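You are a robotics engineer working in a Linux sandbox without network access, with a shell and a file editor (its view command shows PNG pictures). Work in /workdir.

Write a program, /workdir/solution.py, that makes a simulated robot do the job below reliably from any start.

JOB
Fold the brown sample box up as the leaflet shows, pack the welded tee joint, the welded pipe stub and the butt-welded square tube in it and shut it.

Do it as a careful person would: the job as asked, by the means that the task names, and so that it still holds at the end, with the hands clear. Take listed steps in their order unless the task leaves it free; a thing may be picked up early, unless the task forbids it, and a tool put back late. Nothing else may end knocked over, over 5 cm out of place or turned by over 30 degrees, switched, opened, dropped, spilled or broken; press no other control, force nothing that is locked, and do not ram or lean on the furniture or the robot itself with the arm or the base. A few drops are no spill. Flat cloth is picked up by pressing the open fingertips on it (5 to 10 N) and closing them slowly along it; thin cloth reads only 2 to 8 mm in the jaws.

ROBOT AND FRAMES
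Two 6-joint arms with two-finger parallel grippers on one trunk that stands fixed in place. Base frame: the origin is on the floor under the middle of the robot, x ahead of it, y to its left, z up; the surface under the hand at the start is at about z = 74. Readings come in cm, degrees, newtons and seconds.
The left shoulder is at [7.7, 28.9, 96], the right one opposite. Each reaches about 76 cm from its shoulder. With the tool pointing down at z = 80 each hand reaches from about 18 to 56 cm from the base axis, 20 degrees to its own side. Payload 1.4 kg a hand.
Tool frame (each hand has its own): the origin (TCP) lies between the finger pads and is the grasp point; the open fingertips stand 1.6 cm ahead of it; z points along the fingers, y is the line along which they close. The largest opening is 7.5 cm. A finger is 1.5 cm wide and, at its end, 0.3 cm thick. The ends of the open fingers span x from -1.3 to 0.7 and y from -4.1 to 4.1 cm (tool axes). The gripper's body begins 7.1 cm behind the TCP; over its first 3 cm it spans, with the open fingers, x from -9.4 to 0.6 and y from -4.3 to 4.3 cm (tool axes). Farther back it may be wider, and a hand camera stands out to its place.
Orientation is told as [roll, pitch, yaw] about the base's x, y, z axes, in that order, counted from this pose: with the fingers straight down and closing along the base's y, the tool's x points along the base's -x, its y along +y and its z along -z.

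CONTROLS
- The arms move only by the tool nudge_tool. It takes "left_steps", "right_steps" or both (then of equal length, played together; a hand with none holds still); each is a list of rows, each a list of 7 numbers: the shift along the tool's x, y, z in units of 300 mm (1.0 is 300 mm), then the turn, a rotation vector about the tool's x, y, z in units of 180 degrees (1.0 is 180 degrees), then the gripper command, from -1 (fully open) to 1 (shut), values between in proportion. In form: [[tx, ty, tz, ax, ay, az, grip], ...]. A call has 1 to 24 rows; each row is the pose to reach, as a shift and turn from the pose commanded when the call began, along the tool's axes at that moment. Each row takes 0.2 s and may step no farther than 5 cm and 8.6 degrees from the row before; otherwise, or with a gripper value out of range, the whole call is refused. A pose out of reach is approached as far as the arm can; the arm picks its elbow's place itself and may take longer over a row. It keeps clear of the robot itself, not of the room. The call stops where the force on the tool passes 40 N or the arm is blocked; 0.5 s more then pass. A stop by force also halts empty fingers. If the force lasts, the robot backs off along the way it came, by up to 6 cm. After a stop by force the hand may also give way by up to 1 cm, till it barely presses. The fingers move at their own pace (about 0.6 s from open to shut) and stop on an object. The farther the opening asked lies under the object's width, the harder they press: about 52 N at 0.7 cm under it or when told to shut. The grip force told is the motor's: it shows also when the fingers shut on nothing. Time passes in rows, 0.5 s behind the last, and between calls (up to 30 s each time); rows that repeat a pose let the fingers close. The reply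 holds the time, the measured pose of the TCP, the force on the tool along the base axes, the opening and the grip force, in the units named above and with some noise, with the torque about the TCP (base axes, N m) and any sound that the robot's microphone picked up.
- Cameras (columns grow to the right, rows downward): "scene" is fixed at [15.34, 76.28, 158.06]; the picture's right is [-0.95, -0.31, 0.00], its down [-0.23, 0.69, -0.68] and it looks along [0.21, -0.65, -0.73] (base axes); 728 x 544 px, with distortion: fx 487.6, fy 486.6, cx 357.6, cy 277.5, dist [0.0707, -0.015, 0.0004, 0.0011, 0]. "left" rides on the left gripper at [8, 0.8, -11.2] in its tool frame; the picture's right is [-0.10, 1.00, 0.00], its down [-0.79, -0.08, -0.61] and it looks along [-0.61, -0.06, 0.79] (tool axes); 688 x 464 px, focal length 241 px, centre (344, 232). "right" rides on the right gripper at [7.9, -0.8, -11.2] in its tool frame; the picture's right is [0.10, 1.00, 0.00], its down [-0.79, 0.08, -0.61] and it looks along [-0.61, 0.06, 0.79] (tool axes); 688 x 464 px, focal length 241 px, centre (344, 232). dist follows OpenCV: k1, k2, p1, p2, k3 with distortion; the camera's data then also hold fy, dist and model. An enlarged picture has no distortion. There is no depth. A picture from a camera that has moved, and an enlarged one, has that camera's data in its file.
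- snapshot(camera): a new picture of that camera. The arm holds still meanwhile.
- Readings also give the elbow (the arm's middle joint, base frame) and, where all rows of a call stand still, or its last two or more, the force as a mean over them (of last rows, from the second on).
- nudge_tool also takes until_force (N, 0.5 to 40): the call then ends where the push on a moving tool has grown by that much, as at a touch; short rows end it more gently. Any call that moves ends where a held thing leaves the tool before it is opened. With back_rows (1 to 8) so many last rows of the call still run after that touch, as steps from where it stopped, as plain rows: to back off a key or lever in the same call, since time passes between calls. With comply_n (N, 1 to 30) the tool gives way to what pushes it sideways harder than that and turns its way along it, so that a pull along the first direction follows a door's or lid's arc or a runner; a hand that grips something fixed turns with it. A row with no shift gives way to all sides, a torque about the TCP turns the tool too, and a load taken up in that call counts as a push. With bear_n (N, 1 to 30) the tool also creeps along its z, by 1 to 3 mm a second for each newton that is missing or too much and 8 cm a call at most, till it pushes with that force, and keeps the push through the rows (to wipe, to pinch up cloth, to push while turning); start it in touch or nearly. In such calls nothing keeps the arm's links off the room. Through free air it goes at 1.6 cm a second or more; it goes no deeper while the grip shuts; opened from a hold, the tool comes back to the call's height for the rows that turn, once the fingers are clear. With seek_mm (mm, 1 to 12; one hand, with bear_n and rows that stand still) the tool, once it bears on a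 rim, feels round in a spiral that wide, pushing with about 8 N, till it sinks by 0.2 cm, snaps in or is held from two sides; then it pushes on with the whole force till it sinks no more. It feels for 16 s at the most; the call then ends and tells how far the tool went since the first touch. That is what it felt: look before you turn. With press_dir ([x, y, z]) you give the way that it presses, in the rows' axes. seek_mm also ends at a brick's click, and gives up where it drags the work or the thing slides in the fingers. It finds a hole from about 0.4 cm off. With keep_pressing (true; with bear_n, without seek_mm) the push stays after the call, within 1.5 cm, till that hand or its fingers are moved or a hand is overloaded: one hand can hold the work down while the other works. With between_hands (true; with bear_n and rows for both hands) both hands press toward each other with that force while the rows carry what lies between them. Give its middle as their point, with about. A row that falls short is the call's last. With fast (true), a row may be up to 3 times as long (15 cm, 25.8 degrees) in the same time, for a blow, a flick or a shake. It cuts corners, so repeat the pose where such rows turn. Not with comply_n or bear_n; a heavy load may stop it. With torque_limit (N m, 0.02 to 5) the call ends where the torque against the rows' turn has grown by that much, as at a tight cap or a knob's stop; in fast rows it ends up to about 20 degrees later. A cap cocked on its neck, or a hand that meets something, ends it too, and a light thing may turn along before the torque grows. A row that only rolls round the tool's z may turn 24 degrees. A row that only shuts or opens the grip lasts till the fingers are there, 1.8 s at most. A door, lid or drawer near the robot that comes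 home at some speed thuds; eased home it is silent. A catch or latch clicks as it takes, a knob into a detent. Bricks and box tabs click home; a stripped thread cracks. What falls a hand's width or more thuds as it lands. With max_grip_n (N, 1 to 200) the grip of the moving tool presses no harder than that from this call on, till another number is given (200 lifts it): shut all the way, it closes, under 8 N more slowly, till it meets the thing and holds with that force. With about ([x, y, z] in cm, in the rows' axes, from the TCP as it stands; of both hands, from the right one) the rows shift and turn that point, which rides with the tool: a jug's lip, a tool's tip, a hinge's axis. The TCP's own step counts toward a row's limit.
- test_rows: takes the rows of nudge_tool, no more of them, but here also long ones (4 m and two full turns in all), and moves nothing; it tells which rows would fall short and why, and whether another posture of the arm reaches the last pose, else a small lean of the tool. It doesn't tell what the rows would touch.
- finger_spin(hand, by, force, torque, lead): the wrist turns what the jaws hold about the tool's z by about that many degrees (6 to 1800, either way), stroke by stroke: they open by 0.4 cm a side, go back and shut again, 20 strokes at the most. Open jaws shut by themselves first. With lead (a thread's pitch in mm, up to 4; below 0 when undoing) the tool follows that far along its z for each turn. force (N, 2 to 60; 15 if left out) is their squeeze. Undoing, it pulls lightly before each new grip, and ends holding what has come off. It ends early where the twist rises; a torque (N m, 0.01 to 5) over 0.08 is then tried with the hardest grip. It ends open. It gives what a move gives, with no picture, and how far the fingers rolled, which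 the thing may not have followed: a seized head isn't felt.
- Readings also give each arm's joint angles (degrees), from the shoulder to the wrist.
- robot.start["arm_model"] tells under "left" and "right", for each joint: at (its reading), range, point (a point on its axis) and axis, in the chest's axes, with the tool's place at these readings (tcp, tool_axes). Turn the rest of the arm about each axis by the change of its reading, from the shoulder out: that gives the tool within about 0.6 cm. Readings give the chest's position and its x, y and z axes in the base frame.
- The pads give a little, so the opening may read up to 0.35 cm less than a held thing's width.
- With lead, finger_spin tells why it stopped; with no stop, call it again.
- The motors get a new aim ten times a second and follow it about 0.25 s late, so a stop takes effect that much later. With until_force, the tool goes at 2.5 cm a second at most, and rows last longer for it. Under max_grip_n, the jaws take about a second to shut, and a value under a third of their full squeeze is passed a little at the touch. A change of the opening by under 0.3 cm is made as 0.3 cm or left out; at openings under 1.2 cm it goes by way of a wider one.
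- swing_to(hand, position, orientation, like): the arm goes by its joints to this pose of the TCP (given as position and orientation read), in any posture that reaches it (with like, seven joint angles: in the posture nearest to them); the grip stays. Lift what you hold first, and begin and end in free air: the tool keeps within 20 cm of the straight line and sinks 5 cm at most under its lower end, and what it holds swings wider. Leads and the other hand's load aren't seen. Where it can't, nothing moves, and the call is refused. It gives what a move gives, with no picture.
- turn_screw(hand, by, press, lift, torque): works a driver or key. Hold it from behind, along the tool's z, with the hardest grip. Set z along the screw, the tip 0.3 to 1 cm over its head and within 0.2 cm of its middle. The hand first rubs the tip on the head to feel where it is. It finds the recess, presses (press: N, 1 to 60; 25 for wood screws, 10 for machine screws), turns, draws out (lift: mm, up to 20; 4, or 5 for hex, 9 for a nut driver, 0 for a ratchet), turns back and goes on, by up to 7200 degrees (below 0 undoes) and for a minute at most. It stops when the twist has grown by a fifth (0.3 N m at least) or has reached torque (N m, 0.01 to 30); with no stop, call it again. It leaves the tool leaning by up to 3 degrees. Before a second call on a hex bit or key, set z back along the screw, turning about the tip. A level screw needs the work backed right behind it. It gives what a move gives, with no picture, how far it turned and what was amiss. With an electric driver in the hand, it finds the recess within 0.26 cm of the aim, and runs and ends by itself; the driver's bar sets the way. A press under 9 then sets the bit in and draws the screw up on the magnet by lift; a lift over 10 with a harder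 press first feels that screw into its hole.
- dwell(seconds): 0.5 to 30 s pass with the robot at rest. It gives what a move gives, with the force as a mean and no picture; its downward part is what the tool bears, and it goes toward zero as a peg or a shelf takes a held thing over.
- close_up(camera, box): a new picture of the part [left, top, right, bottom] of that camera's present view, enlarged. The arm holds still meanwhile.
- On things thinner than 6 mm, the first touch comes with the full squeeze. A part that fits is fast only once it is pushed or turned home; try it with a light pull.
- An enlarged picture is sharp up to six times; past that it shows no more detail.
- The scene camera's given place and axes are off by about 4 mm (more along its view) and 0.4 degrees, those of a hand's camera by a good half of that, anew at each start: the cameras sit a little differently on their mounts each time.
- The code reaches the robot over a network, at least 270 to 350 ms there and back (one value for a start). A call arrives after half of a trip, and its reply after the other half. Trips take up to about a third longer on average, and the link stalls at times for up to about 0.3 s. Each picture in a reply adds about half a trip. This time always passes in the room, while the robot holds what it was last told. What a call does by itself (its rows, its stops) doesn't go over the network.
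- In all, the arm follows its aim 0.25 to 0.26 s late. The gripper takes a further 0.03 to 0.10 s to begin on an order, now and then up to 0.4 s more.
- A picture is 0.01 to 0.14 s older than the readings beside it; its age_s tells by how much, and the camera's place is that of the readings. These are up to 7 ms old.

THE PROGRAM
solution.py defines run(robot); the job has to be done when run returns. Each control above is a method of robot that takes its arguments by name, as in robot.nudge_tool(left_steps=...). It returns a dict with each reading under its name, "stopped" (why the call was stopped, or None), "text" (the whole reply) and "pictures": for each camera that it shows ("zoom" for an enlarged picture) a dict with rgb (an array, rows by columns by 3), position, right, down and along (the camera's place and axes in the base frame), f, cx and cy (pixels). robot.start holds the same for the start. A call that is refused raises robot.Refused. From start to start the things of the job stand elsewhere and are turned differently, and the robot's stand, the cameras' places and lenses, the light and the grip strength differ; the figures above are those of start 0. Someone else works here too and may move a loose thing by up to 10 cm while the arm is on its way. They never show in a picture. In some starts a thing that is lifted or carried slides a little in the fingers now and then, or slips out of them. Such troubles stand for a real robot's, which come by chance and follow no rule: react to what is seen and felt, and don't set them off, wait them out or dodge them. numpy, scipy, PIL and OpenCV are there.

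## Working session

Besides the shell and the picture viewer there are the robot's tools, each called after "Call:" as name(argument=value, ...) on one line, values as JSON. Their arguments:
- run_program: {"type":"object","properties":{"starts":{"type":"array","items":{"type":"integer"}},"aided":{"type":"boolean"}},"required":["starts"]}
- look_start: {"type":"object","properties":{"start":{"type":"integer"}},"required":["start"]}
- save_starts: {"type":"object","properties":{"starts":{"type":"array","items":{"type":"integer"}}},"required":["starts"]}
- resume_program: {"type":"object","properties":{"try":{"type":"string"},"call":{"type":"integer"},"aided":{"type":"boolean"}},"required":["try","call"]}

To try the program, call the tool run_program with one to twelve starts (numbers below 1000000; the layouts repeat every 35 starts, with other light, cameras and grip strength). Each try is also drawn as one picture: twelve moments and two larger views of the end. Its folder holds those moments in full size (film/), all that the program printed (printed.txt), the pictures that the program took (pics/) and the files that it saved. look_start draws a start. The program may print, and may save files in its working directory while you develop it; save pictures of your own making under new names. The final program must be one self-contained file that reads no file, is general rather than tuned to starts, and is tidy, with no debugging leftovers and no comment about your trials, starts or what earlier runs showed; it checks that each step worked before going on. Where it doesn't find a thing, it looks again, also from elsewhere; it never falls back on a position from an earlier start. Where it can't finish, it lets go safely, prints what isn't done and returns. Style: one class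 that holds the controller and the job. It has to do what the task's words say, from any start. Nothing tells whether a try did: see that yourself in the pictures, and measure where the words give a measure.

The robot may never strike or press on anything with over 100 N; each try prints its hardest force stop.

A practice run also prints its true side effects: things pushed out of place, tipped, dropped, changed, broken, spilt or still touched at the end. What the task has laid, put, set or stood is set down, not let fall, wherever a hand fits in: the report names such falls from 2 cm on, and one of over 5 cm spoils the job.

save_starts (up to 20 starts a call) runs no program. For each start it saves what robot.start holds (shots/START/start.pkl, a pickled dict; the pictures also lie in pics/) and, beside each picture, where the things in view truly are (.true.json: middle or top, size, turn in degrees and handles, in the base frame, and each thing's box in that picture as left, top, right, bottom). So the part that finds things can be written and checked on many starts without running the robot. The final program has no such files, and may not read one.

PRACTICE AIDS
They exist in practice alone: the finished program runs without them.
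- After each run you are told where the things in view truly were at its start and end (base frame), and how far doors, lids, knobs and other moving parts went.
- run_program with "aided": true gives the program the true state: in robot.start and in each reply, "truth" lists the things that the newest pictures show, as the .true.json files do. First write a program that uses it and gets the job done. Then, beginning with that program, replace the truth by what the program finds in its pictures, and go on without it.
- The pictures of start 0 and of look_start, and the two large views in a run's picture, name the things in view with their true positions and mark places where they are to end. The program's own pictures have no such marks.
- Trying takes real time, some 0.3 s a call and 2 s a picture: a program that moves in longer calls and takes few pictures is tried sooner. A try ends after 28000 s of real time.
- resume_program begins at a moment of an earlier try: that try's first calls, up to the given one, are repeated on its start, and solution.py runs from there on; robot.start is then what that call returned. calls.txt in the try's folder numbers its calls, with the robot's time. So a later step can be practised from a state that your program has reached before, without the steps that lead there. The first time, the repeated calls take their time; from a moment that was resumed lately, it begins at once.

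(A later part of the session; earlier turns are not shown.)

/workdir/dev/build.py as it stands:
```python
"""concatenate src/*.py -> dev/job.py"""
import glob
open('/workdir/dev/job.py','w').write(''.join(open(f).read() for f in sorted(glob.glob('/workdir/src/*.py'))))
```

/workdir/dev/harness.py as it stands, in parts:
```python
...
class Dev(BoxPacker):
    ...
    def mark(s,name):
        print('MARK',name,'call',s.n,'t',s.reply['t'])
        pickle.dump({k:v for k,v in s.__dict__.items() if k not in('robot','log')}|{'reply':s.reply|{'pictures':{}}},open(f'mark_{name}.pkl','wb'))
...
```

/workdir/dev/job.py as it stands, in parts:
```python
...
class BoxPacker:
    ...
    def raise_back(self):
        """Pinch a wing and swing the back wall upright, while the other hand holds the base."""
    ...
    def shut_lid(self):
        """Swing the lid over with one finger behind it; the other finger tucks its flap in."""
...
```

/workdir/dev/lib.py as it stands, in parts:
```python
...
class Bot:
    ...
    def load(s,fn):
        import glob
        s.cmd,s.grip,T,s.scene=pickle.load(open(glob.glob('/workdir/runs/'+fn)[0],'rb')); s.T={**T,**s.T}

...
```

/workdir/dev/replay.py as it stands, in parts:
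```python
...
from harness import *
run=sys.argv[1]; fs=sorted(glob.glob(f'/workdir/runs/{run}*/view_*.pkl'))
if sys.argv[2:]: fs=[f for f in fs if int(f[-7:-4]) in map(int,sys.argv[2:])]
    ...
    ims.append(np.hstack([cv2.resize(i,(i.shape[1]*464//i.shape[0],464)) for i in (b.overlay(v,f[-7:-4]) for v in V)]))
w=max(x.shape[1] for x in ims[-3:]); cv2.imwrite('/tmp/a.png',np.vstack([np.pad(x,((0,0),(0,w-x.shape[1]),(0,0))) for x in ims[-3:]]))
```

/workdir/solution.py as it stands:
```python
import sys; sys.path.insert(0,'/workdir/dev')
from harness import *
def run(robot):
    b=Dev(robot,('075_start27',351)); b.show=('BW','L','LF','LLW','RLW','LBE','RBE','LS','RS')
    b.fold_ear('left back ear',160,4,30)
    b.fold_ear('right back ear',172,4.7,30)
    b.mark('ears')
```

```bash
cd /workdir && cat src/g_steps.py src/h_lid.py; cat dev/dry.py
```

```text
    # ------------------------------------------------------------------ the steps of the leaflet

    def ways_to_lift(self, name, tops):
        """Hands and places for lifting a flap by its edge and turning it to one of `tops`."""
        for hand, offset, camera, top in product(HANDS, FLAPS[name][1], (-1, 1), tops):
            flap = self.flap(name, offset, camera)
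            poses = [(flap.hinge + out * flap.out + up * Z, flap.axes(angle)) for out, up, angle in
                     ((2.5, 0, 86), (2.5, 8, 90), (2, 2, 124), (-2, 0, 86), (-2, 8, 90))]
            poses.append((flap.hinge + (flap.length - 1.5) * flap.way(top), flap.axes(top)))
            yield SimpleNamespace(hand=hand, name=name, place=(name, offset, camera), top=top, poses=poses,
                                  cost=abs(offset) / 10 + (max(tops) - top) / 15, tag=(name, offset, camera, top))

    def take_flap(self, hand, place):
        """Get a flap between the pads. Returns how deep it is held, or 0 if it was missed."""
        name, offset, camera = place
        flap = self.flap(*place)
        if self.angle(name) > 48:
            self.pinch(hand, self.edge_grip(place, 1.7), {name: 87})
            return 1.7 * self.holds_card(hand)
        self.travel(hand, self.aim(hand, flap.hinge + 2 * flap.out + 7 * Z, flap.axes(90)), OPEN)
        self.look(hand)
        for _ in range(4):
            if self.slope(place) >= 11.5:
                break
            self.break_crease(hand, self.flap(*place), self.slope(place), .35 if name == 'inner wall' else 1.2)
            self.moved(.6, {name: (self.angle(name) + 11, 8)})
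            self.look(hand)
            self.note('broken')
        return self.grab(hand, self.flap(*place), self.slope(place)) * self.holds_card(hand)

    def fold_flap(self, names, tops, upright):
        """Fold the handiest of these flaps over far enough that it stays at `upright` degrees."""
        for _ in range(5):
            way = self.choose(lambda: (way for name in names for way in self.ways_to_lift(name, tops)))
            hand, name, names = way.hand, way.name, [way.name]
            lap = self.take_flap(hand, way.place)
            top = way.top if lap < 3 else min(way.top, 125)
            if lap:
                self.swing(hand, self.flap(*way.place), lap, steps(87, top, 8))
                self.call('dwell', seconds=10); self.note('top', hand)
                self.swing(hand, self.flap(*way.place), lap, steps(top, 85, 8))
            self.let_go(hand, 6, 5)
            self.moved(1, {name: (.6 * (top - 12) if lap else 15, 30)})
            self.look(hand); self.note('swung')
            for _ in range(3 if way.top == min(tops) else 0):
                if not 48 < self.angle(name) < upright:
                    break
                self.press_over(hand, self.flap(*way.place), self.angle(name), 170)
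                self.moved(.7, {name: (self.angle(name) + 12, 20)})
                self.look(hand); self.note('pressed')
            if self.angle(name) >= upright:
                return name
        raise Trouble(f'the {name} does not stay up')

    def fold_ear(self, name, top=155, r=4., wait=0):
        """Pinch an ear from above and twist it in."""
        side, (u, v), _, _ = PANELS[name]
        su, sv = np.sign(u), np.sign(v)

        def ways():
            for hand, camera, stand in product(HANDS, (-1, 1), (80, 87)):
                grip = self.grip(name, (su * 13.6, sv * (8.32 + r)), (su, 0), camera)
                poses = [self.gripped(grip, self.bent({side: stand, name: a})) for a in (self.angle(name), 80, 120, top)]
                yield SimpleNamespace(hand=hand, grip=grip, stand=stand, cost=(87 - stand) / 10, tag=(camera, stand),
                                      poses=poses + [(p + 6 * Z, R) for p, R in poses[:3:2]])

        way = self.choose(ways)
        hand, grip = way.hand, way.grip

        def states(*angles):
            return [self.bent({side: way.stand, name: a}) for a in np.concatenate(angles)]

        self.pinch(hand, grip, {side: way.stand})
        self.carry(hand, grip, states(steps(self.angle(name), top, 10)), 5)
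        if wait: self.call('dwell', seconds=wait)
        self.note('top', hand)
        self.carry(hand, grip, states(steps(top, 95, 10)), 3)
        self.let_go(hand, 2.5, 4)
        self.moved(.6, {name: (75, 30), side: (self.angle(side), 3)})
        self.look(hand)
        self.note('ear')

    def rolled(self, wall, curl):
        """The state with the front wall at `wall` and the inner wall turned by `curl` from it."""
        top = .55 * curl
        return self.bent({'front wall': wall, 'wall top': top, 'inner wall': curl - top})

    def front_hand(self):
        return 'right' if cos(self.state[BOX[2]]) > 0 else 'left'

    def ways_to_hold(self):
        """Ways for the other hand to hold the base down while the front is worked on."""
        base = self.frames()[0][0]
        for camera, lean, tilt in product((-1, 1), (-15, 0, 15), (20, 30)):
            R = tool_axes(base @ vec(sin(lean), -sin(tilt), -1), camera * base @ X)
            spot = (2 * camera, 2.5)
            p = self.on('base', *spot)
            yield SimpleNamespace(hand=OTHER[self.front_hand()], spot=spot, R=R, poses=[(p, R), (p + 8 * Z, R)],
                                  cost=abs(lean) / 10 + (30 - tilt) / 10, tag=(camera, lean, tilt))

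    def lift_path(self, offset, camera, wall0, curl0):
        """Rows (place, tool axes, point of the tool, opening, push) that lift the front by its edge."""
        flap, path = self.flap('front wall', offset, camera), []
        panel, spot, _ = self.edge_grip(('inner wall', offset, camera), 0)
        for wall, curl, lap, tool, width, inward, up in through(
                (wall0, curl0, 1.2, 86, 6, 6, -1), (wall0 + 10, curl0 + 12, 1.2, 68, 6, 6, 1),
                (45, curl0 + 12, 1.5, 68, 5, 4, 0), (88, curl0 + 12, 1.8, 87, 4, 4, 0), size=5):
            turns, shifts = self.frames(self.rolled(wall, curl))
            tip = turns[panel] @ (spot - CARD / 2 * Z) + shifts[panel] - lap * flap.way(tool)
            tip[2] = max(tip[2], TABLE)
            path.append((tip, flap.axes(tool), flap.pad(width), width, up * Z - inward * flap.out))
        return path

    def roll_path(self, offset, camera, wall0, curl0):
        """Rows (place, tool axes, point of the tool, opening, push) that roll the front in."""
        flap, path = self.flap('front wall', offset, camera), []
        panel, spot, _ = self.edge_grip(('inner wall', offset, camera), 0)
        for wall, curl, away, tool, width, press in through(
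                (wall0, curl0, 2.2, 72, 2, 0), (wall0, curl0, .4, 72, 2, 0), (84, curl0 + 12, .3, 72, 5, 2),
                (88, 92, 0, 82, 6, 4), size=6):
            turns, shifts = self.frames(self.rolled(wall, curl))
            tip = turns[panel] @ (spot - CARD / 2 * Z) + shifts[panel] - 1.7 * flap.way(max(wall + curl, 86))
            path.append((tip + away * flap.out, flap.axes(tool), flap.pad(-width), width,
                         press * flap.way(wall + curl + 90)))
        for inside, height, tool, width, press in through(
                (3.8, 5, 84, 5.4, 6), (3.8, 4, 88, 4.6, 8), (3.7, 2.6, 90, 4, 9), (2.4, 1.9, 90, 2.6, 6),
                (1.6, 1.7, 90, 1.8, 4), (.8, 1.6, 90, .9, 2), size=.7):
            path.append((flap.hinge - inside * flap.out + height * Z, flap.axes(tool),
                         flap.pad(-width), width, -press * Z))
        return path

    def ways_along(self, path, *arguments):
        for offset, camera in product((0, 2.5), (-1, 1)):
            poses = [(p + R @ (PAD - at), R) for p, R, at, _, _ in path(offset, camera, *arguments)[::4]]
            yield SimpleNamespace(hand=self.front_hand(), place=(offset, camera), cost=abs(offset - 2.5) / 5,
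                                  poses=poses + [(p + 6 * Z, R) for p, R in poses[::2]], tag=(offset, camera))

    def commands(self, hand, path):
        return [(*self.aim(hand, p, R, at, push), width) for p, R, at, width, push in path]

    def curl(self):
        return self.angle('wall top') + self.angle('inner wall')

    def crease_front(self):
        """Bend the wall top's crease a little, so that a finger fits under the front's edge."""
        way = self.choose(lambda: self.ways_to_lift('wall top', (90,)))
        hand, place = way.hand, way.place
        flap = self.flap(*place)
        self.travel(hand, self.aim(hand, flap.hinge + 2 * flap.out + 7 * Z, flap.axes(90)), OPEN)
        self.look(hand)
        for _ in range(4):
            if self.slope(place) >= 2.5:
                return
            self.break_crease(hand, self.flap(*place), self.slope(place), 1.1, 28)
            self.moved(.6, {'wall top': (self.angle("wall top") + 3, 4)})
            self.look(hand)
            self.note('broken')

    def raise_front(self):
        """Lift the front wall by its edge while the other hand holds the base."""
        way, holder, _ = self.choose(lambda: self.ways_along(self.lift_path, 0, 4), self.ways_to_hold,
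                                     lambda: self.ways_along(self.roll_path, 48, 15))
        hand = way.hand
        p, R, at, width, _ = self.lift_path(*way.place, 0, 4)[0]
        self.travel(hand, self.aim(hand, p + 6 * Z, R, at), width)
        self.look(hand)
        self.hold_down(holder.hand, self.on('base', *holder.spot, CARD / 2), holder.R, 20); self.mark('held')
        self.lift_front(way)

    def lift_front(self, way):
        hand, flap = way.hand, self.flap('front wall', *way.place)
        path = self.lift_path(*way.place, self.angle('front wall'), self.curl())
        p, R, at, width, _ = path[0]
        start = p + .8 * flap.out
        near = self.aim(hand, start + 1.3 * Z, R, at)
        self.move({hand: [near]}, step=1.5, hold=1)
        self.settle(hand, near)
        self.touch_down(hand, start, R, at, 2); self.note('down', hand)
        commands = self.commands(hand, path)
        self.move({hand: commands[:1]}, step=.7, hold=2); self.note('against', hand)
        for part in np.array_split(np.arange(1, len(path)), 4):
            self.move({hand: [commands[i] for i in part]}, hold=0); self.note('lift', hand)
        self.move({hand: [self.aim(hand, p, R, at) for p, R, at, _, _ in path[:-12:-2]]})
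        self.lift_off(hand, 5)
        self.moved(.7, {'front wall': (40, 20), 'wall top': (self.angle('wall top'), 5)})
        self.look(hand); self.note('raised')

    def roll_front(self):
        angles = self.angle('front wall'), self.curl()
        way = self.best(lambda: self.ways_along(self.roll_path, *angles))
        hand = way.hand
        path = self.commands(hand, self.roll_path(*way.place, *angles))
        self.travel(hand, path[0][:2], path[0][2])
        for part in np.array_split(np.arange(1, len(path)), 10):
            self.move({hand: [path[i] for i in part]}, hold=0); self.note('roll', hand)
        self.set_jaws(hand, 0); self.note('squeezed', hand); self.mark('sq')
        self.let_go(hand, 3.5, 6); self.note('done')

    # ------------------------------------------------------------------ the lid

    def ways_to_steady(self, spots, leans):
        """Ways for the front hand to bear on the box at (u, v, height), leaning away from the lid."""
        base = self.frames()[0][0]
        for spot, camera, aside, lean in product(spots, (-1, 1), (-25, 0, 25), leans):
            R = tool_axes(base @ vec(sin(aside) / cos(aside), sin(lean) / cos(lean), -1), camera * base @ X)
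            p = self.on('base', *spot)
            yield SimpleNamespace(hand=self.front_hand(), spot=spot, R=R, poses=[(p, R), (p + 7 * Z, R)],
                                  cost=abs(aside) / 20, tag=(spot, camera, aside, lean))

    def raise_back(self):
        """Pinch a wing and swing the back wall upright, while the other hand holds the base."""
        def states(wing, walls):
            return [self.bent({'back wall': wall, 'lid': 0, wing: 88}) for wall in walls]

        def ways():
            for (wing, su), (camera, lean) in product((('left lid wing', -1), ('right lid wing', 1)),
                                                      ((1, 25), (1, 40), (-1, -20))):
                grip = self.grip(wing, (su * 12.3, 21), (su, 0), -su * camera, lean)
                poses = [self.gripped(grip, state) for state in states(wing, (0, 45, 85))]
                yield SimpleNamespace(hand=OTHER[self.front_hand()], wing=wing, grip=grip, tag=(wing, camera, lean),
                                      poses=poses + [(p - 6 * R[:, 2], R) for p, R in poses[:2]], cost=0)

        way, aid = self.choose(ways, lambda: self.ways_to_steady([(u, 4, CARD / 2) for u in (-4, 4)], (15, 28)))
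        hand = way.hand
        self.hold_down(aid.hand, self.on('base', *aid.spot), aid.R, 18); self.note('held', aid.hand)
        self.pinch(hand, way.grip, {way.wing: 88})
        for a, b in ((0, 20), (20, 40), (40, 60), (60, 85)):
            self.carry(hand, way.grip, states(way.wing, steps(a, b, 5)), 0); self.note('up', hand)
        self.call('dwell', seconds=5)
        self.carry(hand, way.grip, states(way.wing, steps(85, 48, 5)), 0); self.note('back', hand)
        self.let_go(hand, 5, 5)
        self.moved(.5, {'back wall': (45, 15), 'lid': (3, 8)})
        self.lift_off(aid.hand, 7)
        self.park(aid.hand)
        self.look(hand); self.note('raised')

    def lid_path(self, offset, camera, rows):
        """Rows (place, tool axes, point of the tool, opening, push) for a hand astride the lid's end."""
        crease, path = self.flap('back wall', offset, camera), []
        for wall, lid, below, away, tool, width, push in through(*rows, size=5):
            corner = crease.hinge + 5.31 * crease.way(wall) + 16.32 * crease.way(wall + lid)
            down = -crease.way(max(wall + lid, tool))
            normal = crease.way(max(wall + lid, tool) - 90)
            path.append((corner + below * down + (CARD / 2 + away) * normal, crease.axes(tool),
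                         crease.pad(width), width, -push * normal))
        return path

    def shut_lid(self):
        """Swing the lid over with one finger behind it; the other finger tucks its flap in."""
        wall, lid = self.angle('back wall'), self.angle('lid')
        over = [(wall, lid, -4, 1.5, 90, OPEN, 0), (wall, lid, 2.5, 1.5, 90, OPEN, 0), (wall, lid, 2.5, 0, 90, OPEN, 0),
                (90, lid, 3.5, 0, 90, OPEN, 1.5), (90, 30, 3.7, 0, 90, OPEN, 2.5), (90, 55, 4.2, 0, 90, OPEN, 1.5),
                (90, 68, 5.2, 0, 95, OPEN, 1.5)]
        tuck = [over[-1], (90, 69, 5.2, 0, 104, 5.5, 1.5), (90, 77, 5.2, 0, 112, 5.5, 1.5)]
        home = [tuck[-1], (90, 80, 5.2, 0, 108, 7, 2), (90, 90, 4.5, 0, 95, OPEN, 8)]

        def ways():
            for offset, camera in product((-6, -3, 0, 3, 6), (-1, 1)):
                path = self.lid_path(offset, camera, over + tuck + home)
                yield SimpleNamespace(hand=OTHER[self.front_hand()], place=(offset, camera), cost=abs(offset) / 12,
                                      poses=[(p + R @ (PAD - at), R) for p, R, at, _, _ in path[::-5] + path[:1]],
                                      tag=(offset, camera))

        way, aid = self.choose(ways, lambda: self.ways_to_steady([(u, -8.6, 5.31) for u in (-9, 9)], (25, 38)))
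        hand = way.hand
        self.travel(aid.hand, self.aim(aid.hand, self.on('base', *aid.spot) + 2 * Z, aid.R, PAD), 0)
        self.look(aid.hand)
        self.hold_down(aid.hand, self.on('base', *aid.spot), aid.R, 20); self.note('held', aid.hand)
        self.travel(hand, self.commands(hand, self.lid_path(*way.place, over))[0][:2], OPEN)
        self.look(hand)
        for rows, n in ((over, 8), (tuck, 3), (home, 3)):
            path = self.commands(hand, self.lid_path(*way.place, rows))
            for part in np.array_split(np.arange(len(path)), n):
                self.move({hand: [path[i] for i in part]}, step=1.5); self.note('shut', hand)
                if rows is not over or part[-1] > len(path) * .6: self.close_up(self.corners())
        self.lift_off(hand, 6); self.note('off')
        self.lift_off(aid.hand, 6)
        self.call('dwell', seconds=10); self.close_up(self.corners()); self.note('end')
import os,sys,runpy; os.environ['DRY']='1'; sys.path.insert(0,'/workdir/dev')
import harness
os.makedirs('/tmp/dry',exist_ok=True); os.chdir('/tmp/dry')
runpy.run_path('/workdir/solution.py')['run'](harness.Mock(int(sys.argv[1])))
```

```bash
cd /workdir && cat > solution.py <<'E'
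import sys; sys.path.insert(0,'/workdir/dev')
from harness import *
def run(robot):
    b=Dev(robot,('078_start27','ears')); b.show=('BW','L','LF','LLW','RLW','LBE','RBE','LS','RS')
    b.raise_back()
    b.mark('back')
E
python3 dev/dry.py 27; tail -3 runs/078_start27/calls.txt; ls runs/078_start27
```

```text
[376] choose  3.75 [ 33.  19. -28.]
[386] choose  7.73 [ 33.  19. -28.]
[386] chose  left ('left lid wing', -1, -20) ((4, 4, 0.15), 1, -25, 28) 7.73
WARN call 407 gap 6.2 joint 0 plat 14.3
MARK back call 410 t 867.5
374 867.8 s close_up
375 868.4 s snapshot
376 870.6 s snapshot
calls.txt
film
film.png
mark_ears.pkl
ov_354.png
ov_363.png
ov_366.png
ov_375.png
ov_376.png
pics
printed.txt
solution.py
view_354.pkl
view_363.pkl
view_366.pkl
view_375.pkl
view_376.pkl
```

Call:
resume_program(try="078_start27", call=376, aided=true)

```text
start 27: the program ran to its end; ended at 956 s after 34 calls; force stops 0; side effects: none; picture: runs/079_start27/film.png
truly, at the start (base frame, cm): brown sample box middle [42.6, 14.8, 74.1], turned 8.0 degrees; welded tee joint middle [27.0, -19.1, 75.3], turned 24.0 degrees; brown sample box inside top [42.5, 15.0, 74.3], turned 8.0 degrees; welded pipe stub middle [38.2, -19.8, 75.3], turned 172.0 degrees; butt-welded square tube middle [48.7, -13.4, 75.2], turned 116.0 degrees; brown sample box inner wall middle [44.8, -2.3, 74.1], turned to -0.0 degrees (shut 90.0, open 0.0); brown sample box left front ear middle [31.4, 2.0, 74.1], turned to -0.0 degrees (shut 90.0, open 0.0); brown sample box wall top middle [44.4, 0.7, 74.1], turned to -0.0 degrees (shut 90.0, open 0.0); brown sample box left side middle [29.9, 13.2, 74.1], turned to 0.0 degrees (shut 90.0, open 0.0); brown sample box front wall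 middle [44.1, 3.6, 74.1], turned to -0.0 degrees (shut 90.0, open 0.0); brown sample box left back ear middle [28.4, 24.3, 74.1], turned to 0.0 degrees (shut 90.0, open 0.0); brown sample box back wall middle [41.1, 26.1, 74.1], turned to -0.0 degrees (shut 90.0, open 0.0); brown sample box right front ear middle [56.7, 5.4, 74.1], turned to -0.0 degrees (shut 90.0, open 0.0); brown sample box left lid wing middle [27.9, 35.6, 74.1], turned to 0.0 degrees (shut 90.0, open 0.0); brown sample box right side middle [55.3, 16.5, 74.1], turned to 0.0 degrees (shut 90.0, open 0.0); brown sample box lid middle [39.6, 36.8, 74.1], turned to 0.0 degrees (shut 90.0, open 0.0)
truly, at the end (base frame, cm): brown sample box middle [34.1, 18.2, 74.1], turned -26.0 degrees; welded tee joint middle [27.0, -19.1, 75.3], turned 24.0 degrees; brown sample box inside top [34.2, 18.4, 74.3], turned -26.0 degrees; welded pipe stub middle [38.2, -19.8, 75.3], turned 172.0 degrees; butt-welded square tube middle [48.7, -13.4, 75.2], turned 116.0 degrees; brown sample box left lid wing middle [33.8, 39.7, 83.5], turned to 87.6 degrees (shut 90.0, open 0.0); brown sample box left back ear middle [31.2, 28.7, 76.8], turned to 94.2 degrees (shut 90.0, open 0.0); brown sample box lid middle [42.9, 36.1, 81.5], turned to -1.5 degrees (shut 90.0, open 0.0); brown sample box left side middle [25.0, 22.7, 76.8], turned to 89.1 degrees (shut 90.0, open 0.0); brown sample box back wall middle [38.9, 28.0, 75.7], turned to 34.2 degrees (shut 90.0, open 0.0); brown sample box lid flap middle [45.7, 41.8, 88.1], turned to 69.7 degrees (shut 90.0, open 0.0); brown sample box right back ear middle [44.3, 22.5, 76.8], turned to 89.2 degrees (shut 90.0, open 0.0); brown sample box right lid wing middle [51.5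, 31.0, 83.5], turned to 83.0 degrees (shut 90.0, open 0.0); brown sample box wall top middle [30.5, 10.7, 79.5], turned to 87.5 degrees (shut 90.0, open 0.0); brown sample box inner wall middle [30.6, 11.1, 76.9], turned to 91.7 degrees (shut 90.0, open 0.0); brown sample box front wall middle [30.3, 10.4, 76.8], turned to 89.5 degrees (shut 90.0, open 0.0)
truly, parts that move: brown sample box inner wall turns from 90 (shut) to 0 (open) degrees: -0 at the start, -0 to 91.7 on the way, 91.7 at the end; brown sample box left front ear turns from 90 (shut) to 0 (open) degrees: -0 at the start, -0 to -0 on the way, -0 at the end; brown sample box wall top turns from 90 (shut) to 0 (open) degrees: -0 at the start, -0 to 87.8 on the way, 87.5 at the end; brown sample box left side turns from 90 (shut) to 0 (open) degrees: 0 at the start, 0 to 89.2 on the way, 89.1 at the end; brown sample box front wall turns from 90 (shut) to 0 (open) degrees: -0 at the start, -0 to 89.5 on the way, 89.5 at the end; brown sample box left back ear turns from 90 (shut) to 0 (open) degrees: 0 at the start, 0 to 160 on the way, 94.2 at the end; brown sample box back wall turns from 90 (shut) to 0 (open) degrees: -0 at the start, -0.1 to 83.9 on the way, 34.2 at the end; brown sample box right front ear turns from 90 (shut) to 0 (open) degrees: -0 at the start, -0 to 89.6 on the way, 89.6 at the end
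[376] choose  3.75 [ 33.  19. -28.]
[381] pinched w0.21 g52 F[ 1 -1  0] T: LF=70 LS=89 LBE=94 LLW=92 RS=89 RBE=87 RLW=83 |32.9,16.7,-7
[386] choose  5.47 [ 33.44  18.68 -26.98]
[386] chose  left ('left lid wing', -1, -20) ((4, 4, 0.15), 1, -25, 28) 5.47
[392] held w0.00 g40 F[-2 -1 10] T: LF=70 LS=89 LBE=94 LLW=92 RS=89 RBE=87 RLW=83 |34.2,18.3,-27
[397] pinched w0.21 g52 F[1 1 1] T: LF=70 LS=89 LBE=94 LLW=88 RS=89 RBE=87 RLW=83 |34.3,18.3,-27
[398] up w0.21 g52 F[ 2  1 -3] T: BW=15 L=4 LF=70 LS=89 LBE=94 LLW=88 RS=89 RBE=87 RLW=83 |34.3,18.3,-27
[399] up w0.21 g52 F[ 2  2 -3] T: BW=37 L=3 LF=70 LS=89 LBE=94 LLW=88 RS=89 RBE=87 RLW=83 |34.2,18.3,-27
[400] up w0.21 g52 F[ 1  2 -3] T: BW=58 L=2 LF=70 LS=89 LBE=94 LLW=88 RS=89 RBE=87 RLW=83 |34.2,18.3,-27
[401] up w0.21 g53 F[ 0  2 -4] T: BW=84 LF=70 LS=89 LBE=94 LLW=87 RS=89 RBE=89 RLW=83 |34.2,18.2,-26
[403] back w0.21 g52 F[-2  0 -1] T: BW=49 L=-2 LF=70 LS=89 LBE=94 LLW=88 RS=89 RBE=89 RLW=83 |34.1,18.2,-26
WARN call 407 gap 6.2 joint 0 plat 14.9
[410] raised  T: BW=34 L=-2 LF=70 LS=89 LBE=94 LLW=88 RS=89 RBE=89 RLW=83 |34.1,18.2,-26
MARK back call 410 t 954.3
```

```bash
cd /workdir && cat > solution.py <<'E'
import sys; sys.path.insert(0,'/workdir/dev')
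from harness import *
def run(robot):
    b=Dev(robot,('079_start27','back')); b.show=('BW','L','LF','LLW','RLW','LBE','RBE','LS','RS')
    b.shut_lid()
    b.mark('shut')
E
python3 dev/dry.py 27; ls runs/079_start27/film
```

```text
[410] choose  4.36 [ 33.45  18.55 -26.24]
[410] chose  left (3, -1) ((9, -8.6, 5.31), -1, -25, 38) 4.36
MARK shut call 447 t 954.3
00_757s.png
01_757s.png
02_806s.png
03_806s.png
04_860s.png
05_860s.png
06_871s.png
07_871s.png
08_917s.png
09_917s.png
10_956s.png
11_956s.png
```

View /workdir/runs/079_start27/ov_410.png

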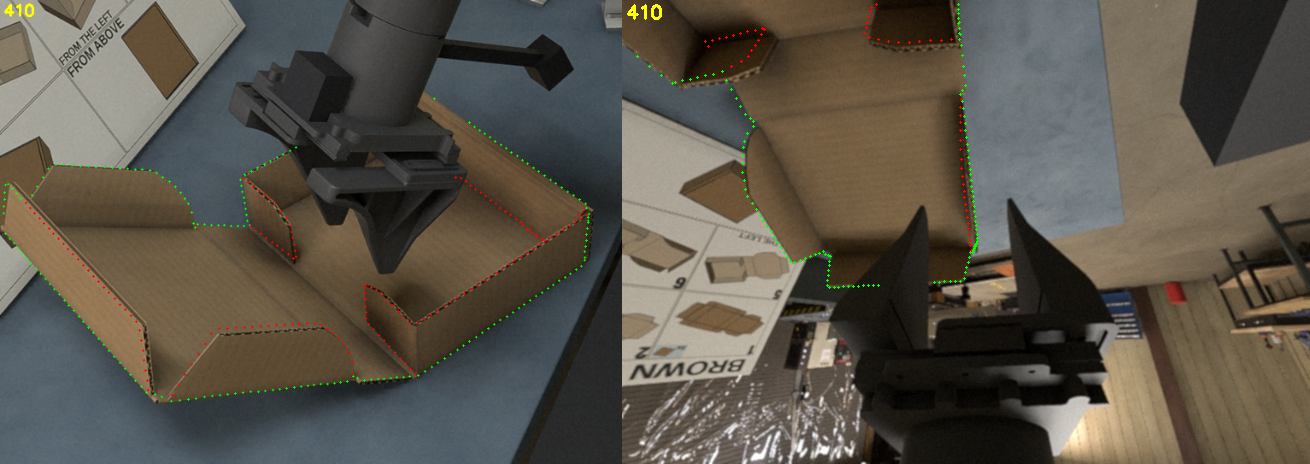

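Call:
resume_program(try="079_start27", call=410, aided=true)

```text
start 27: the program ran to its end; ended at 1033 s after 39 calls; force stops 0; side effects: sample box lid is still touched; picture: runs/080_start27/film.png
truly, at the start (base frame, cm): brown sample box middle [42.6, 14.8, 74.1], turned 8.0 degrees; welded tee joint middle [27.0, -19.1, 75.3], turned 24.0 degrees; brown sample box inside top [42.5, 15.0, 74.3], turned 8.0 degrees; welded pipe stub middle [38.2, -19.8, 75.3], turned 172.0 degrees; butt-welded square tube middle [48.7, -13.4, 75.2], turned 116.0 degrees; brown sample box inner wall middle [44.8, -2.3, 74.1], turned to -0.0 degrees (shut 90.0, open 0.0); brown sample box left front ear middle [31.4, 2.0, 74.1], turned to -0.0 degrees (shut 90.0, open 0.0); brown sample box wall top middle [44.4, 0.7, 74.1], turned to -0.0 degrees (shut 90.0, open 0.0); brown sample box left side middle [29.9, 13.2, 74.1], turned to 0.0 degrees (shut 90.0, open 0.0); brown sample box front wall middle [44.1, 3.6, 74.1], turned to -0.0 degrees (shut 90.0, open 0.0); brown sample box left back ear middle [28.4, 24.3, 74.1], turned to 0.0 degrees (shut 90.0, open 0.0); brown sample box back wall middle [41.1, 26.1, 74.1], turned to -0.0 degrees (shut 90.0, open 0.0); brown sample box right front ear middle [56.7, 5.4, 74.1], turned to -0.0 degrees (shut 90.0, open 0.0); brown sample box left lid wing middle [27.9, 35.6, 74.1], turned to 0.0 degrees (shut 90.0, open 0.0); brown sample box right side middle [55.3, 16.5, 74.1], turned to 0.0 degrees (shut 90.0, open 0.0); brown sample box lid middle [39.6, 36.8, 74.1], turned to 0.0 degrees (shut 90.0, open 0.0)
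truly, at the end (base frame, cm): brown sample box middle [30.3, 14.1, 74.1], turned -12.0 degrees; welded tee joint middle [27.0, -19.1, 75.3], turned 24.0 degrees; brown sample box inside top [30.4, 14.2, 74.3], turned -12.0 degrees; welded pipe stub middle [38.2, -19.8, 75.3], turned 172.0 degrees; butt-welded square tube middle [48.7, -13.4, 75.2], turned 116.0 degrees; brown sample box lid flap middle [30.5, 14.8, 93.2], turned to 83.5 degrees (shut 90.0, open 0.0); brown sample box lid middle [31.7, 20.3, 86.6], turned to 39.9 degrees (shut 90.0, open 0.0); brown sample box wall top middle [28.5, 5.9, 79.5], turned to 87.4 degrees (shut 90.0, open 0.0); brown sample box left lid wing middle [21.7, 20.5, 86.1], turned to 86.9 degrees (shut 90.0, open 0.0); brown sample box front wall middle [28.5, 5.6, 76.8], turned to 89.5 degrees (shut 90.0, open 0.0); brown sample box inner wall middle [28.6, 6.3, 76.9], turned to 91.8 degrees (shut 90.0, open 0.0); brown sample box right side middle [40.3, 11.9, 76.8], turned to 89.2 degrees (shut 90.0, open 0.0); brown sample box right lid wing middle [41.0, 16.2, 86.1], turned to 83.3 degrees (shut 90.0, open 0.0); brown sample box back wall middle [32.3, 23.2, 76.7], turned to 75.9 degrees (shut 90.0, open 0.0); brown sample box left side middle [20.4, 16.3, 76.8], turned to 89.3 degrees (shut 90.0, open 0.0); brown sample box left back ear middle [25.0, 23.6, 76.8], turned to 93.8 degrees (shut 90.0, open 0.0)
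truly, parts that move: brown sample box inner wall turns from 90 (shut) to 0 (open) degrees: -0 at the start, -0 to 91.8 on the way, 91.8 at the end; brown sample box left front ear turns from 90 (shut) to 0 (open) degrees: -0 at the start, -0 to -0 on the way, -0 at the end; brown sample box wall top turns from 90 (shut) to 0 (open) degrees: -0 at the start, -0 to 87.6 on the way, 87.4 at the end; brown sample box left side turns from 90 (shut) to 0 (open) degrees: 0 at the start, 0 to 89.3 on the way, 89.3 at the end; brown sample box front wall turns from 90 (shut) to 0 (open) degrees: -0 at the start, -0 to 89.5 on the way, 89.5 at the end; brown sample box left back ear turns from 90 (shut) to 0 (open) degrees: 0 at the start, 0 to 97.5 on the way, 93.8 at the end; brown sample box back wall turns from 90 (shut) to 0 (open) degrees: -0 at the start, -0.1 to 90.6 on the way, 75.9 at the end; brown sample box right front ear turns from 90 (shut) to 0 (open) degrees: -0 at the start, -0 to 89.6 on the way, 89.6 at the end
[410] choose  4.36 [ 33.45  18.55 -26.24]
[410] chose  left (3, -1) ((9, -8.6, 5.31), -1, -25, 38) 4.36
[417] held w0.00 g40 F[ 1  1 15] T: BW=34 L=-2 LF=70 LS=89 LBE=94 LLW=88 RS=89 RBE=89 RLW=83 |34.2,18.2,-26
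[421] shut w7.50 g0 F[3 1 0] T: BW=34 L=-2 LF=70 LS=89 LBE=94 LLW=88 RS=89 RBE=89 RLW=83 |34.2,18.3,-26
[422] shut w7.50 g0 F[4 1 0] T: BW=50 LF=70 LS=89 LBE=94 LLW=88 RS=89 RBE=89 RLW=83 |34.2,18.3,-26
[423] shut w7.50 g0 F[3 2 0] T: BW=67 L=4 LF=70 LS=89 LBE=94 LLW=88 RS=89 RBE=89 RLW=83 |34.2,18.3,-26
[424] shut w7.50 g0 F[4 0 1] T: BW=77 L=6 LF=70 LS=89 LBE=94 LLW=88 RS=89 RBE=89 RLW=83 |32.6,15.4,-25
[425] shut w7.50 g0 F[ 0  1 -1] T: BW=86 L=7 LF=70 LS=89 LBE=94 LLW=88 RS=89 RBE=89 RLW=83 |32.1,15.1,-21
[426] shut w7.50 g0 F[3 1 2] T: BW=90 L=12 LF=70 LS=89 LBE=94 LLW=88 RS=89 RBE=90 RLW=83 |31.3,14.5,-16
[428] shut w7.50 g0 F[1 2 5] T: BW=91 L=22 LF=73 LS=89 LBE=94 LLW=88 RS=89 RBE=90 RLW=83 |31.1,14.2,-13
[430] shut w7.50 g0 F[ 2 -2 16] T: BW=90 L=29 LF=85 LS=89 LBE=94 LLW=88 RS=89 RBE=90 RLW=83 |31.0,14.2,-13
[432] shut w5.79 g23 F[-2  4 10] T: BW=64 L=58 LF=96 LS=89 LBE=94 LLW=88 RS=89 RBE=90 RLW=84 |31.0,14.3,-13
STOPPED 434 stopped in row 1 (left hand): the held thing left the tool; the comman
[435] shut w5.62 g15 F[-3  4 17] T: BW=69 L=56 LF=85 LS=89 LBE=98 LLW=88 RS=89 RBE=90 RLW=84 |31.0,14.7,-14
STOPPED 437 stopped in row 1 (left hand): the held thing left the tool; the comman
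[438] shut w5.62 g18 F[-2  1 20] T: BW=73 L=56 LF=84 LS=89 LBE=96 LLW=87 RS=89 RBE=90 RLW=85 |31.0,14.9,-16
[440] shut w7.05 g4 F[ 1 -2 21] T: BW=74 L=56 LF=84 LS=89 LBE=96 LLW=87 RS=89 RBE=90 RLW=85 |31.2,15.0,-16
[442] shut w7.43 g4 F[-1 -4 32] T: BW=74 L=56 LF=84 LS=89 LBE=96 LLW=87 RS=89 RBE=90 RLW=85 |31.2,15.1,-16
[444] shut w7.50 g9 F[-1 -5 36] T: BW=75 L=56 LF=84 LS=89 LBE=96 LLW=87 RS=89 RBE=90 RLW=85 |31.2,15.1,-16
[446] off  T: BW=76 L=40 LF=84 LS=89 LBE=94 LLW=87 RS=89 RBE=90 RLW=83 |30.4,14.4,-12 tilt 1 z74.3
[449] end  T: BW=76 L=40 LF=84 LS=89 LBE=94 LLW=87 RS=89 RBE=90 RLW=83 |30.3,14.1,-12
MARK shut call 449 t 1031.9
```

```bash
cd /workdir && ls runs/080_start27/pics; cat > dev/mont.py <<'E'
import sys,cv2,glob,numpy as np
# usage: mont.py RUN pattern cols width [first last]
run,pat,cols,w=sys.argv[1],sys.argv[2],int(sys.argv[3]),int(sys.argv[4])
d=glob.glob(f'/workdir/runs/{run}*')[0]
F=sorted(glob.glob(f'{d}/{pat}'))
if len(sys.argv)>5: F=[F[int(i)] for i in sys.argv[5:]]
I=[]
for f in F:
    i=cv2.imread(f); i=cv2.resize(i,(w,int(i.shape[0]*w/i.shape[1])),interpolation=cv2.INTER_AREA); cv2.putText(i,f.split('/')[-1][:8],(3,14),0,.5,(0,255,255),1); I.append(i)
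h=max(i.shape[0] for i in I); I=[cv2.copyMakeBorder(i,0,h-i.shape[0],0,0,0) for i in I]
while len(I)%cols: I.append(0*I[0])
cv2.imwrite('/tmp/a.png',np.vstack([np.hstack(I[k:k+cols]) for k in range(0,len(I),cols)]))
E
python3 dev/mont.py 080 'pics/*zoom*.png' 4 400 0 2 3 4 5 8 10 11
```

```text
480_left.json
480_left.png
484_zoom.json
484_zoom.png
485_right.json
485_right.png
490_zoom.json
490_zoom.png
491_left.json
491_left.png
498_zoom.json
498_zoom.png
500_zoom.json
500_zoom.png
502_zoom.json
502_zoom.png
504_zoom.json
504_zoom.png
507_zoom.json
507_zoom.png
510_zoom.json
510_zoom.png
512_zoom.json
512_zoom.png
514_zoom.json
514_zoom.png
516_zoom.json
516_zoom.png
521_zoom.json
521_zoom.png
```

View /tmp/a.png

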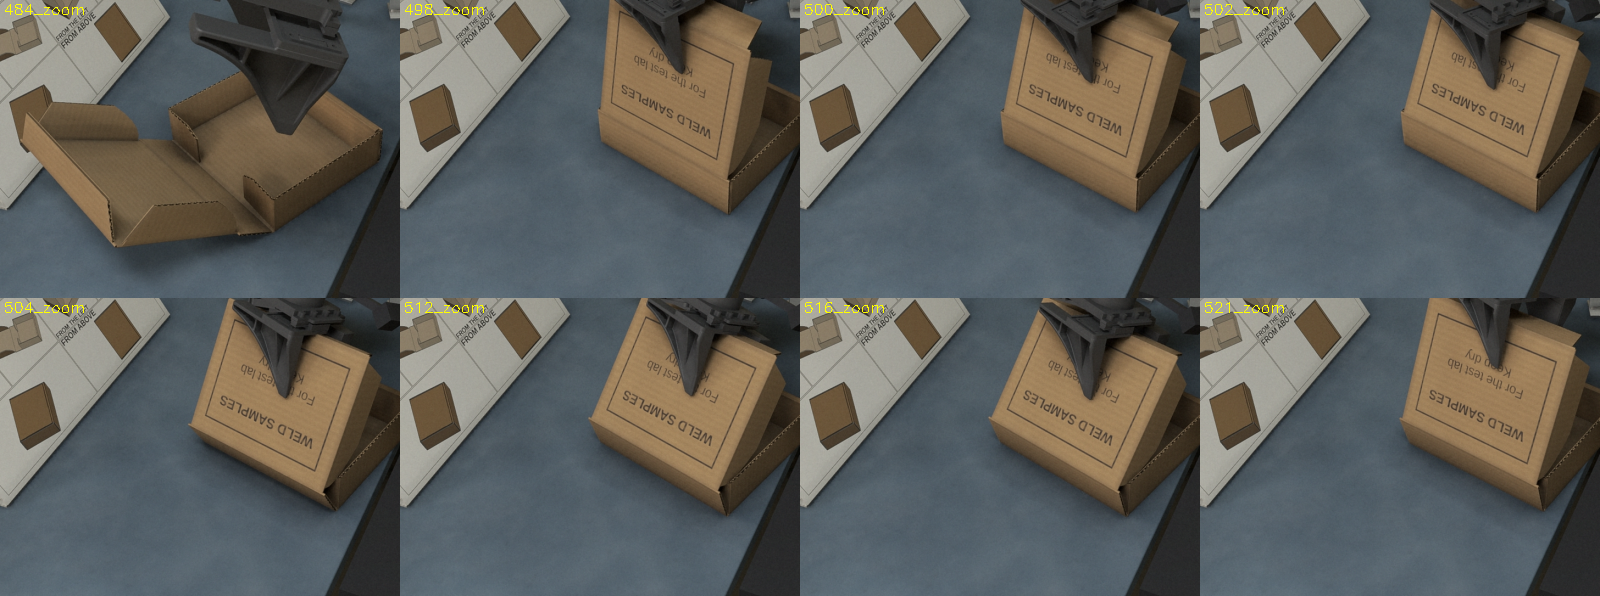

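```bash
cd /workdir && ls runs/080_start27/film; python3 dev/mont.py 080 'film/*.png' 3 530 2 3 4 5 6 8
```

```text
00_868s.png
01_868s.png
02_915s.png
03_915s.png
04_915s.png
05_966s.png
06_966s.png
07_1019s.png
08_1019s.png
09_1019s.png
10_1033s.png
11_1033s.png
```

View /tmp/a.png

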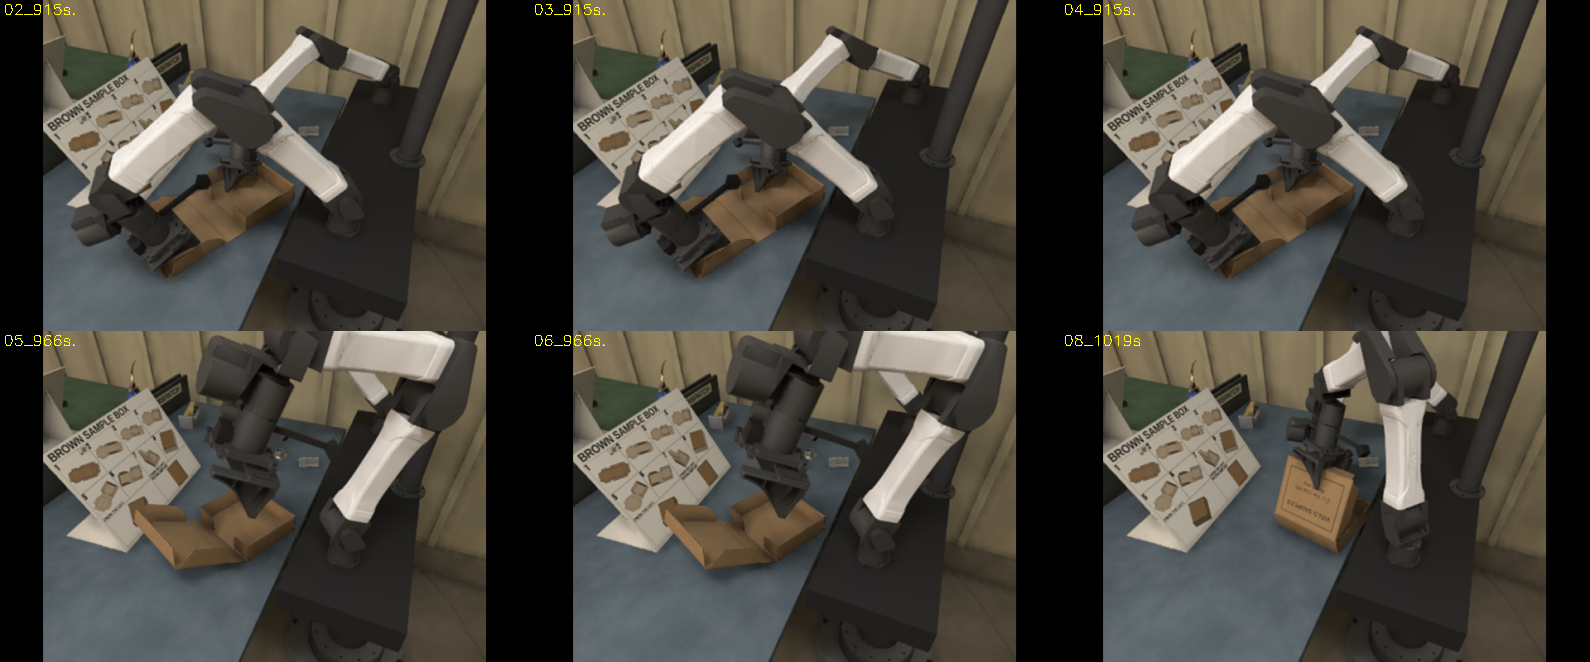

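```bash
cd /workdir
python3 - <<'E'
import json,cv2,numpy as np
T=json.load(open('shots/27/pics/000_right.true.json'))
for t in T['things']:
    if 'box' not in t['name']: print(t)
I=[]
for n in (27,3,8,14):
    a=cv2.imread(f'shots/{n}/pics/000_right.png'); b=cv2.imread(f'shots/{n}/pics/000_scene.png')
    I.append(np.vstack([a[:330,200:600],cv2.resize(b[60:260,250:550],(400,267),interpolation=cv2.INTER_CUBIC)]))
cv2.imwrite('/tmp/a.png',np.hstack(I))
E
```

```text
{'name': 'welded tee joint', 'centre': [27.0, -19.1, 75.3], 'size': [7.0, 4.4, 2.7], 'yaw': 24.0, 'tilt': 0, 'foot_top_z': [74.0, 76.7], 'box': [285, 0, 348, 69]}
{'name': 'welded pipe stub', 'centre': [38.2, -19.8, 75.3], 'size': [4.6, 4.6, 2.7], 'yaw': 172.0, 'tilt': 0, 'foot_top_z': [74.0, 76.7], 'box': [289, 111, 329, 155]}
{'name': 'butt-welded square tube', 'centre': [48.7, -13.4, 75.2], 'size': [8.0, 2.5, 2.5], 'yaw': 116.0, 'tilt': 0, 'foot_top_z': [74.0, 76.5], 'box': [323, 189, 377, 225]}
```

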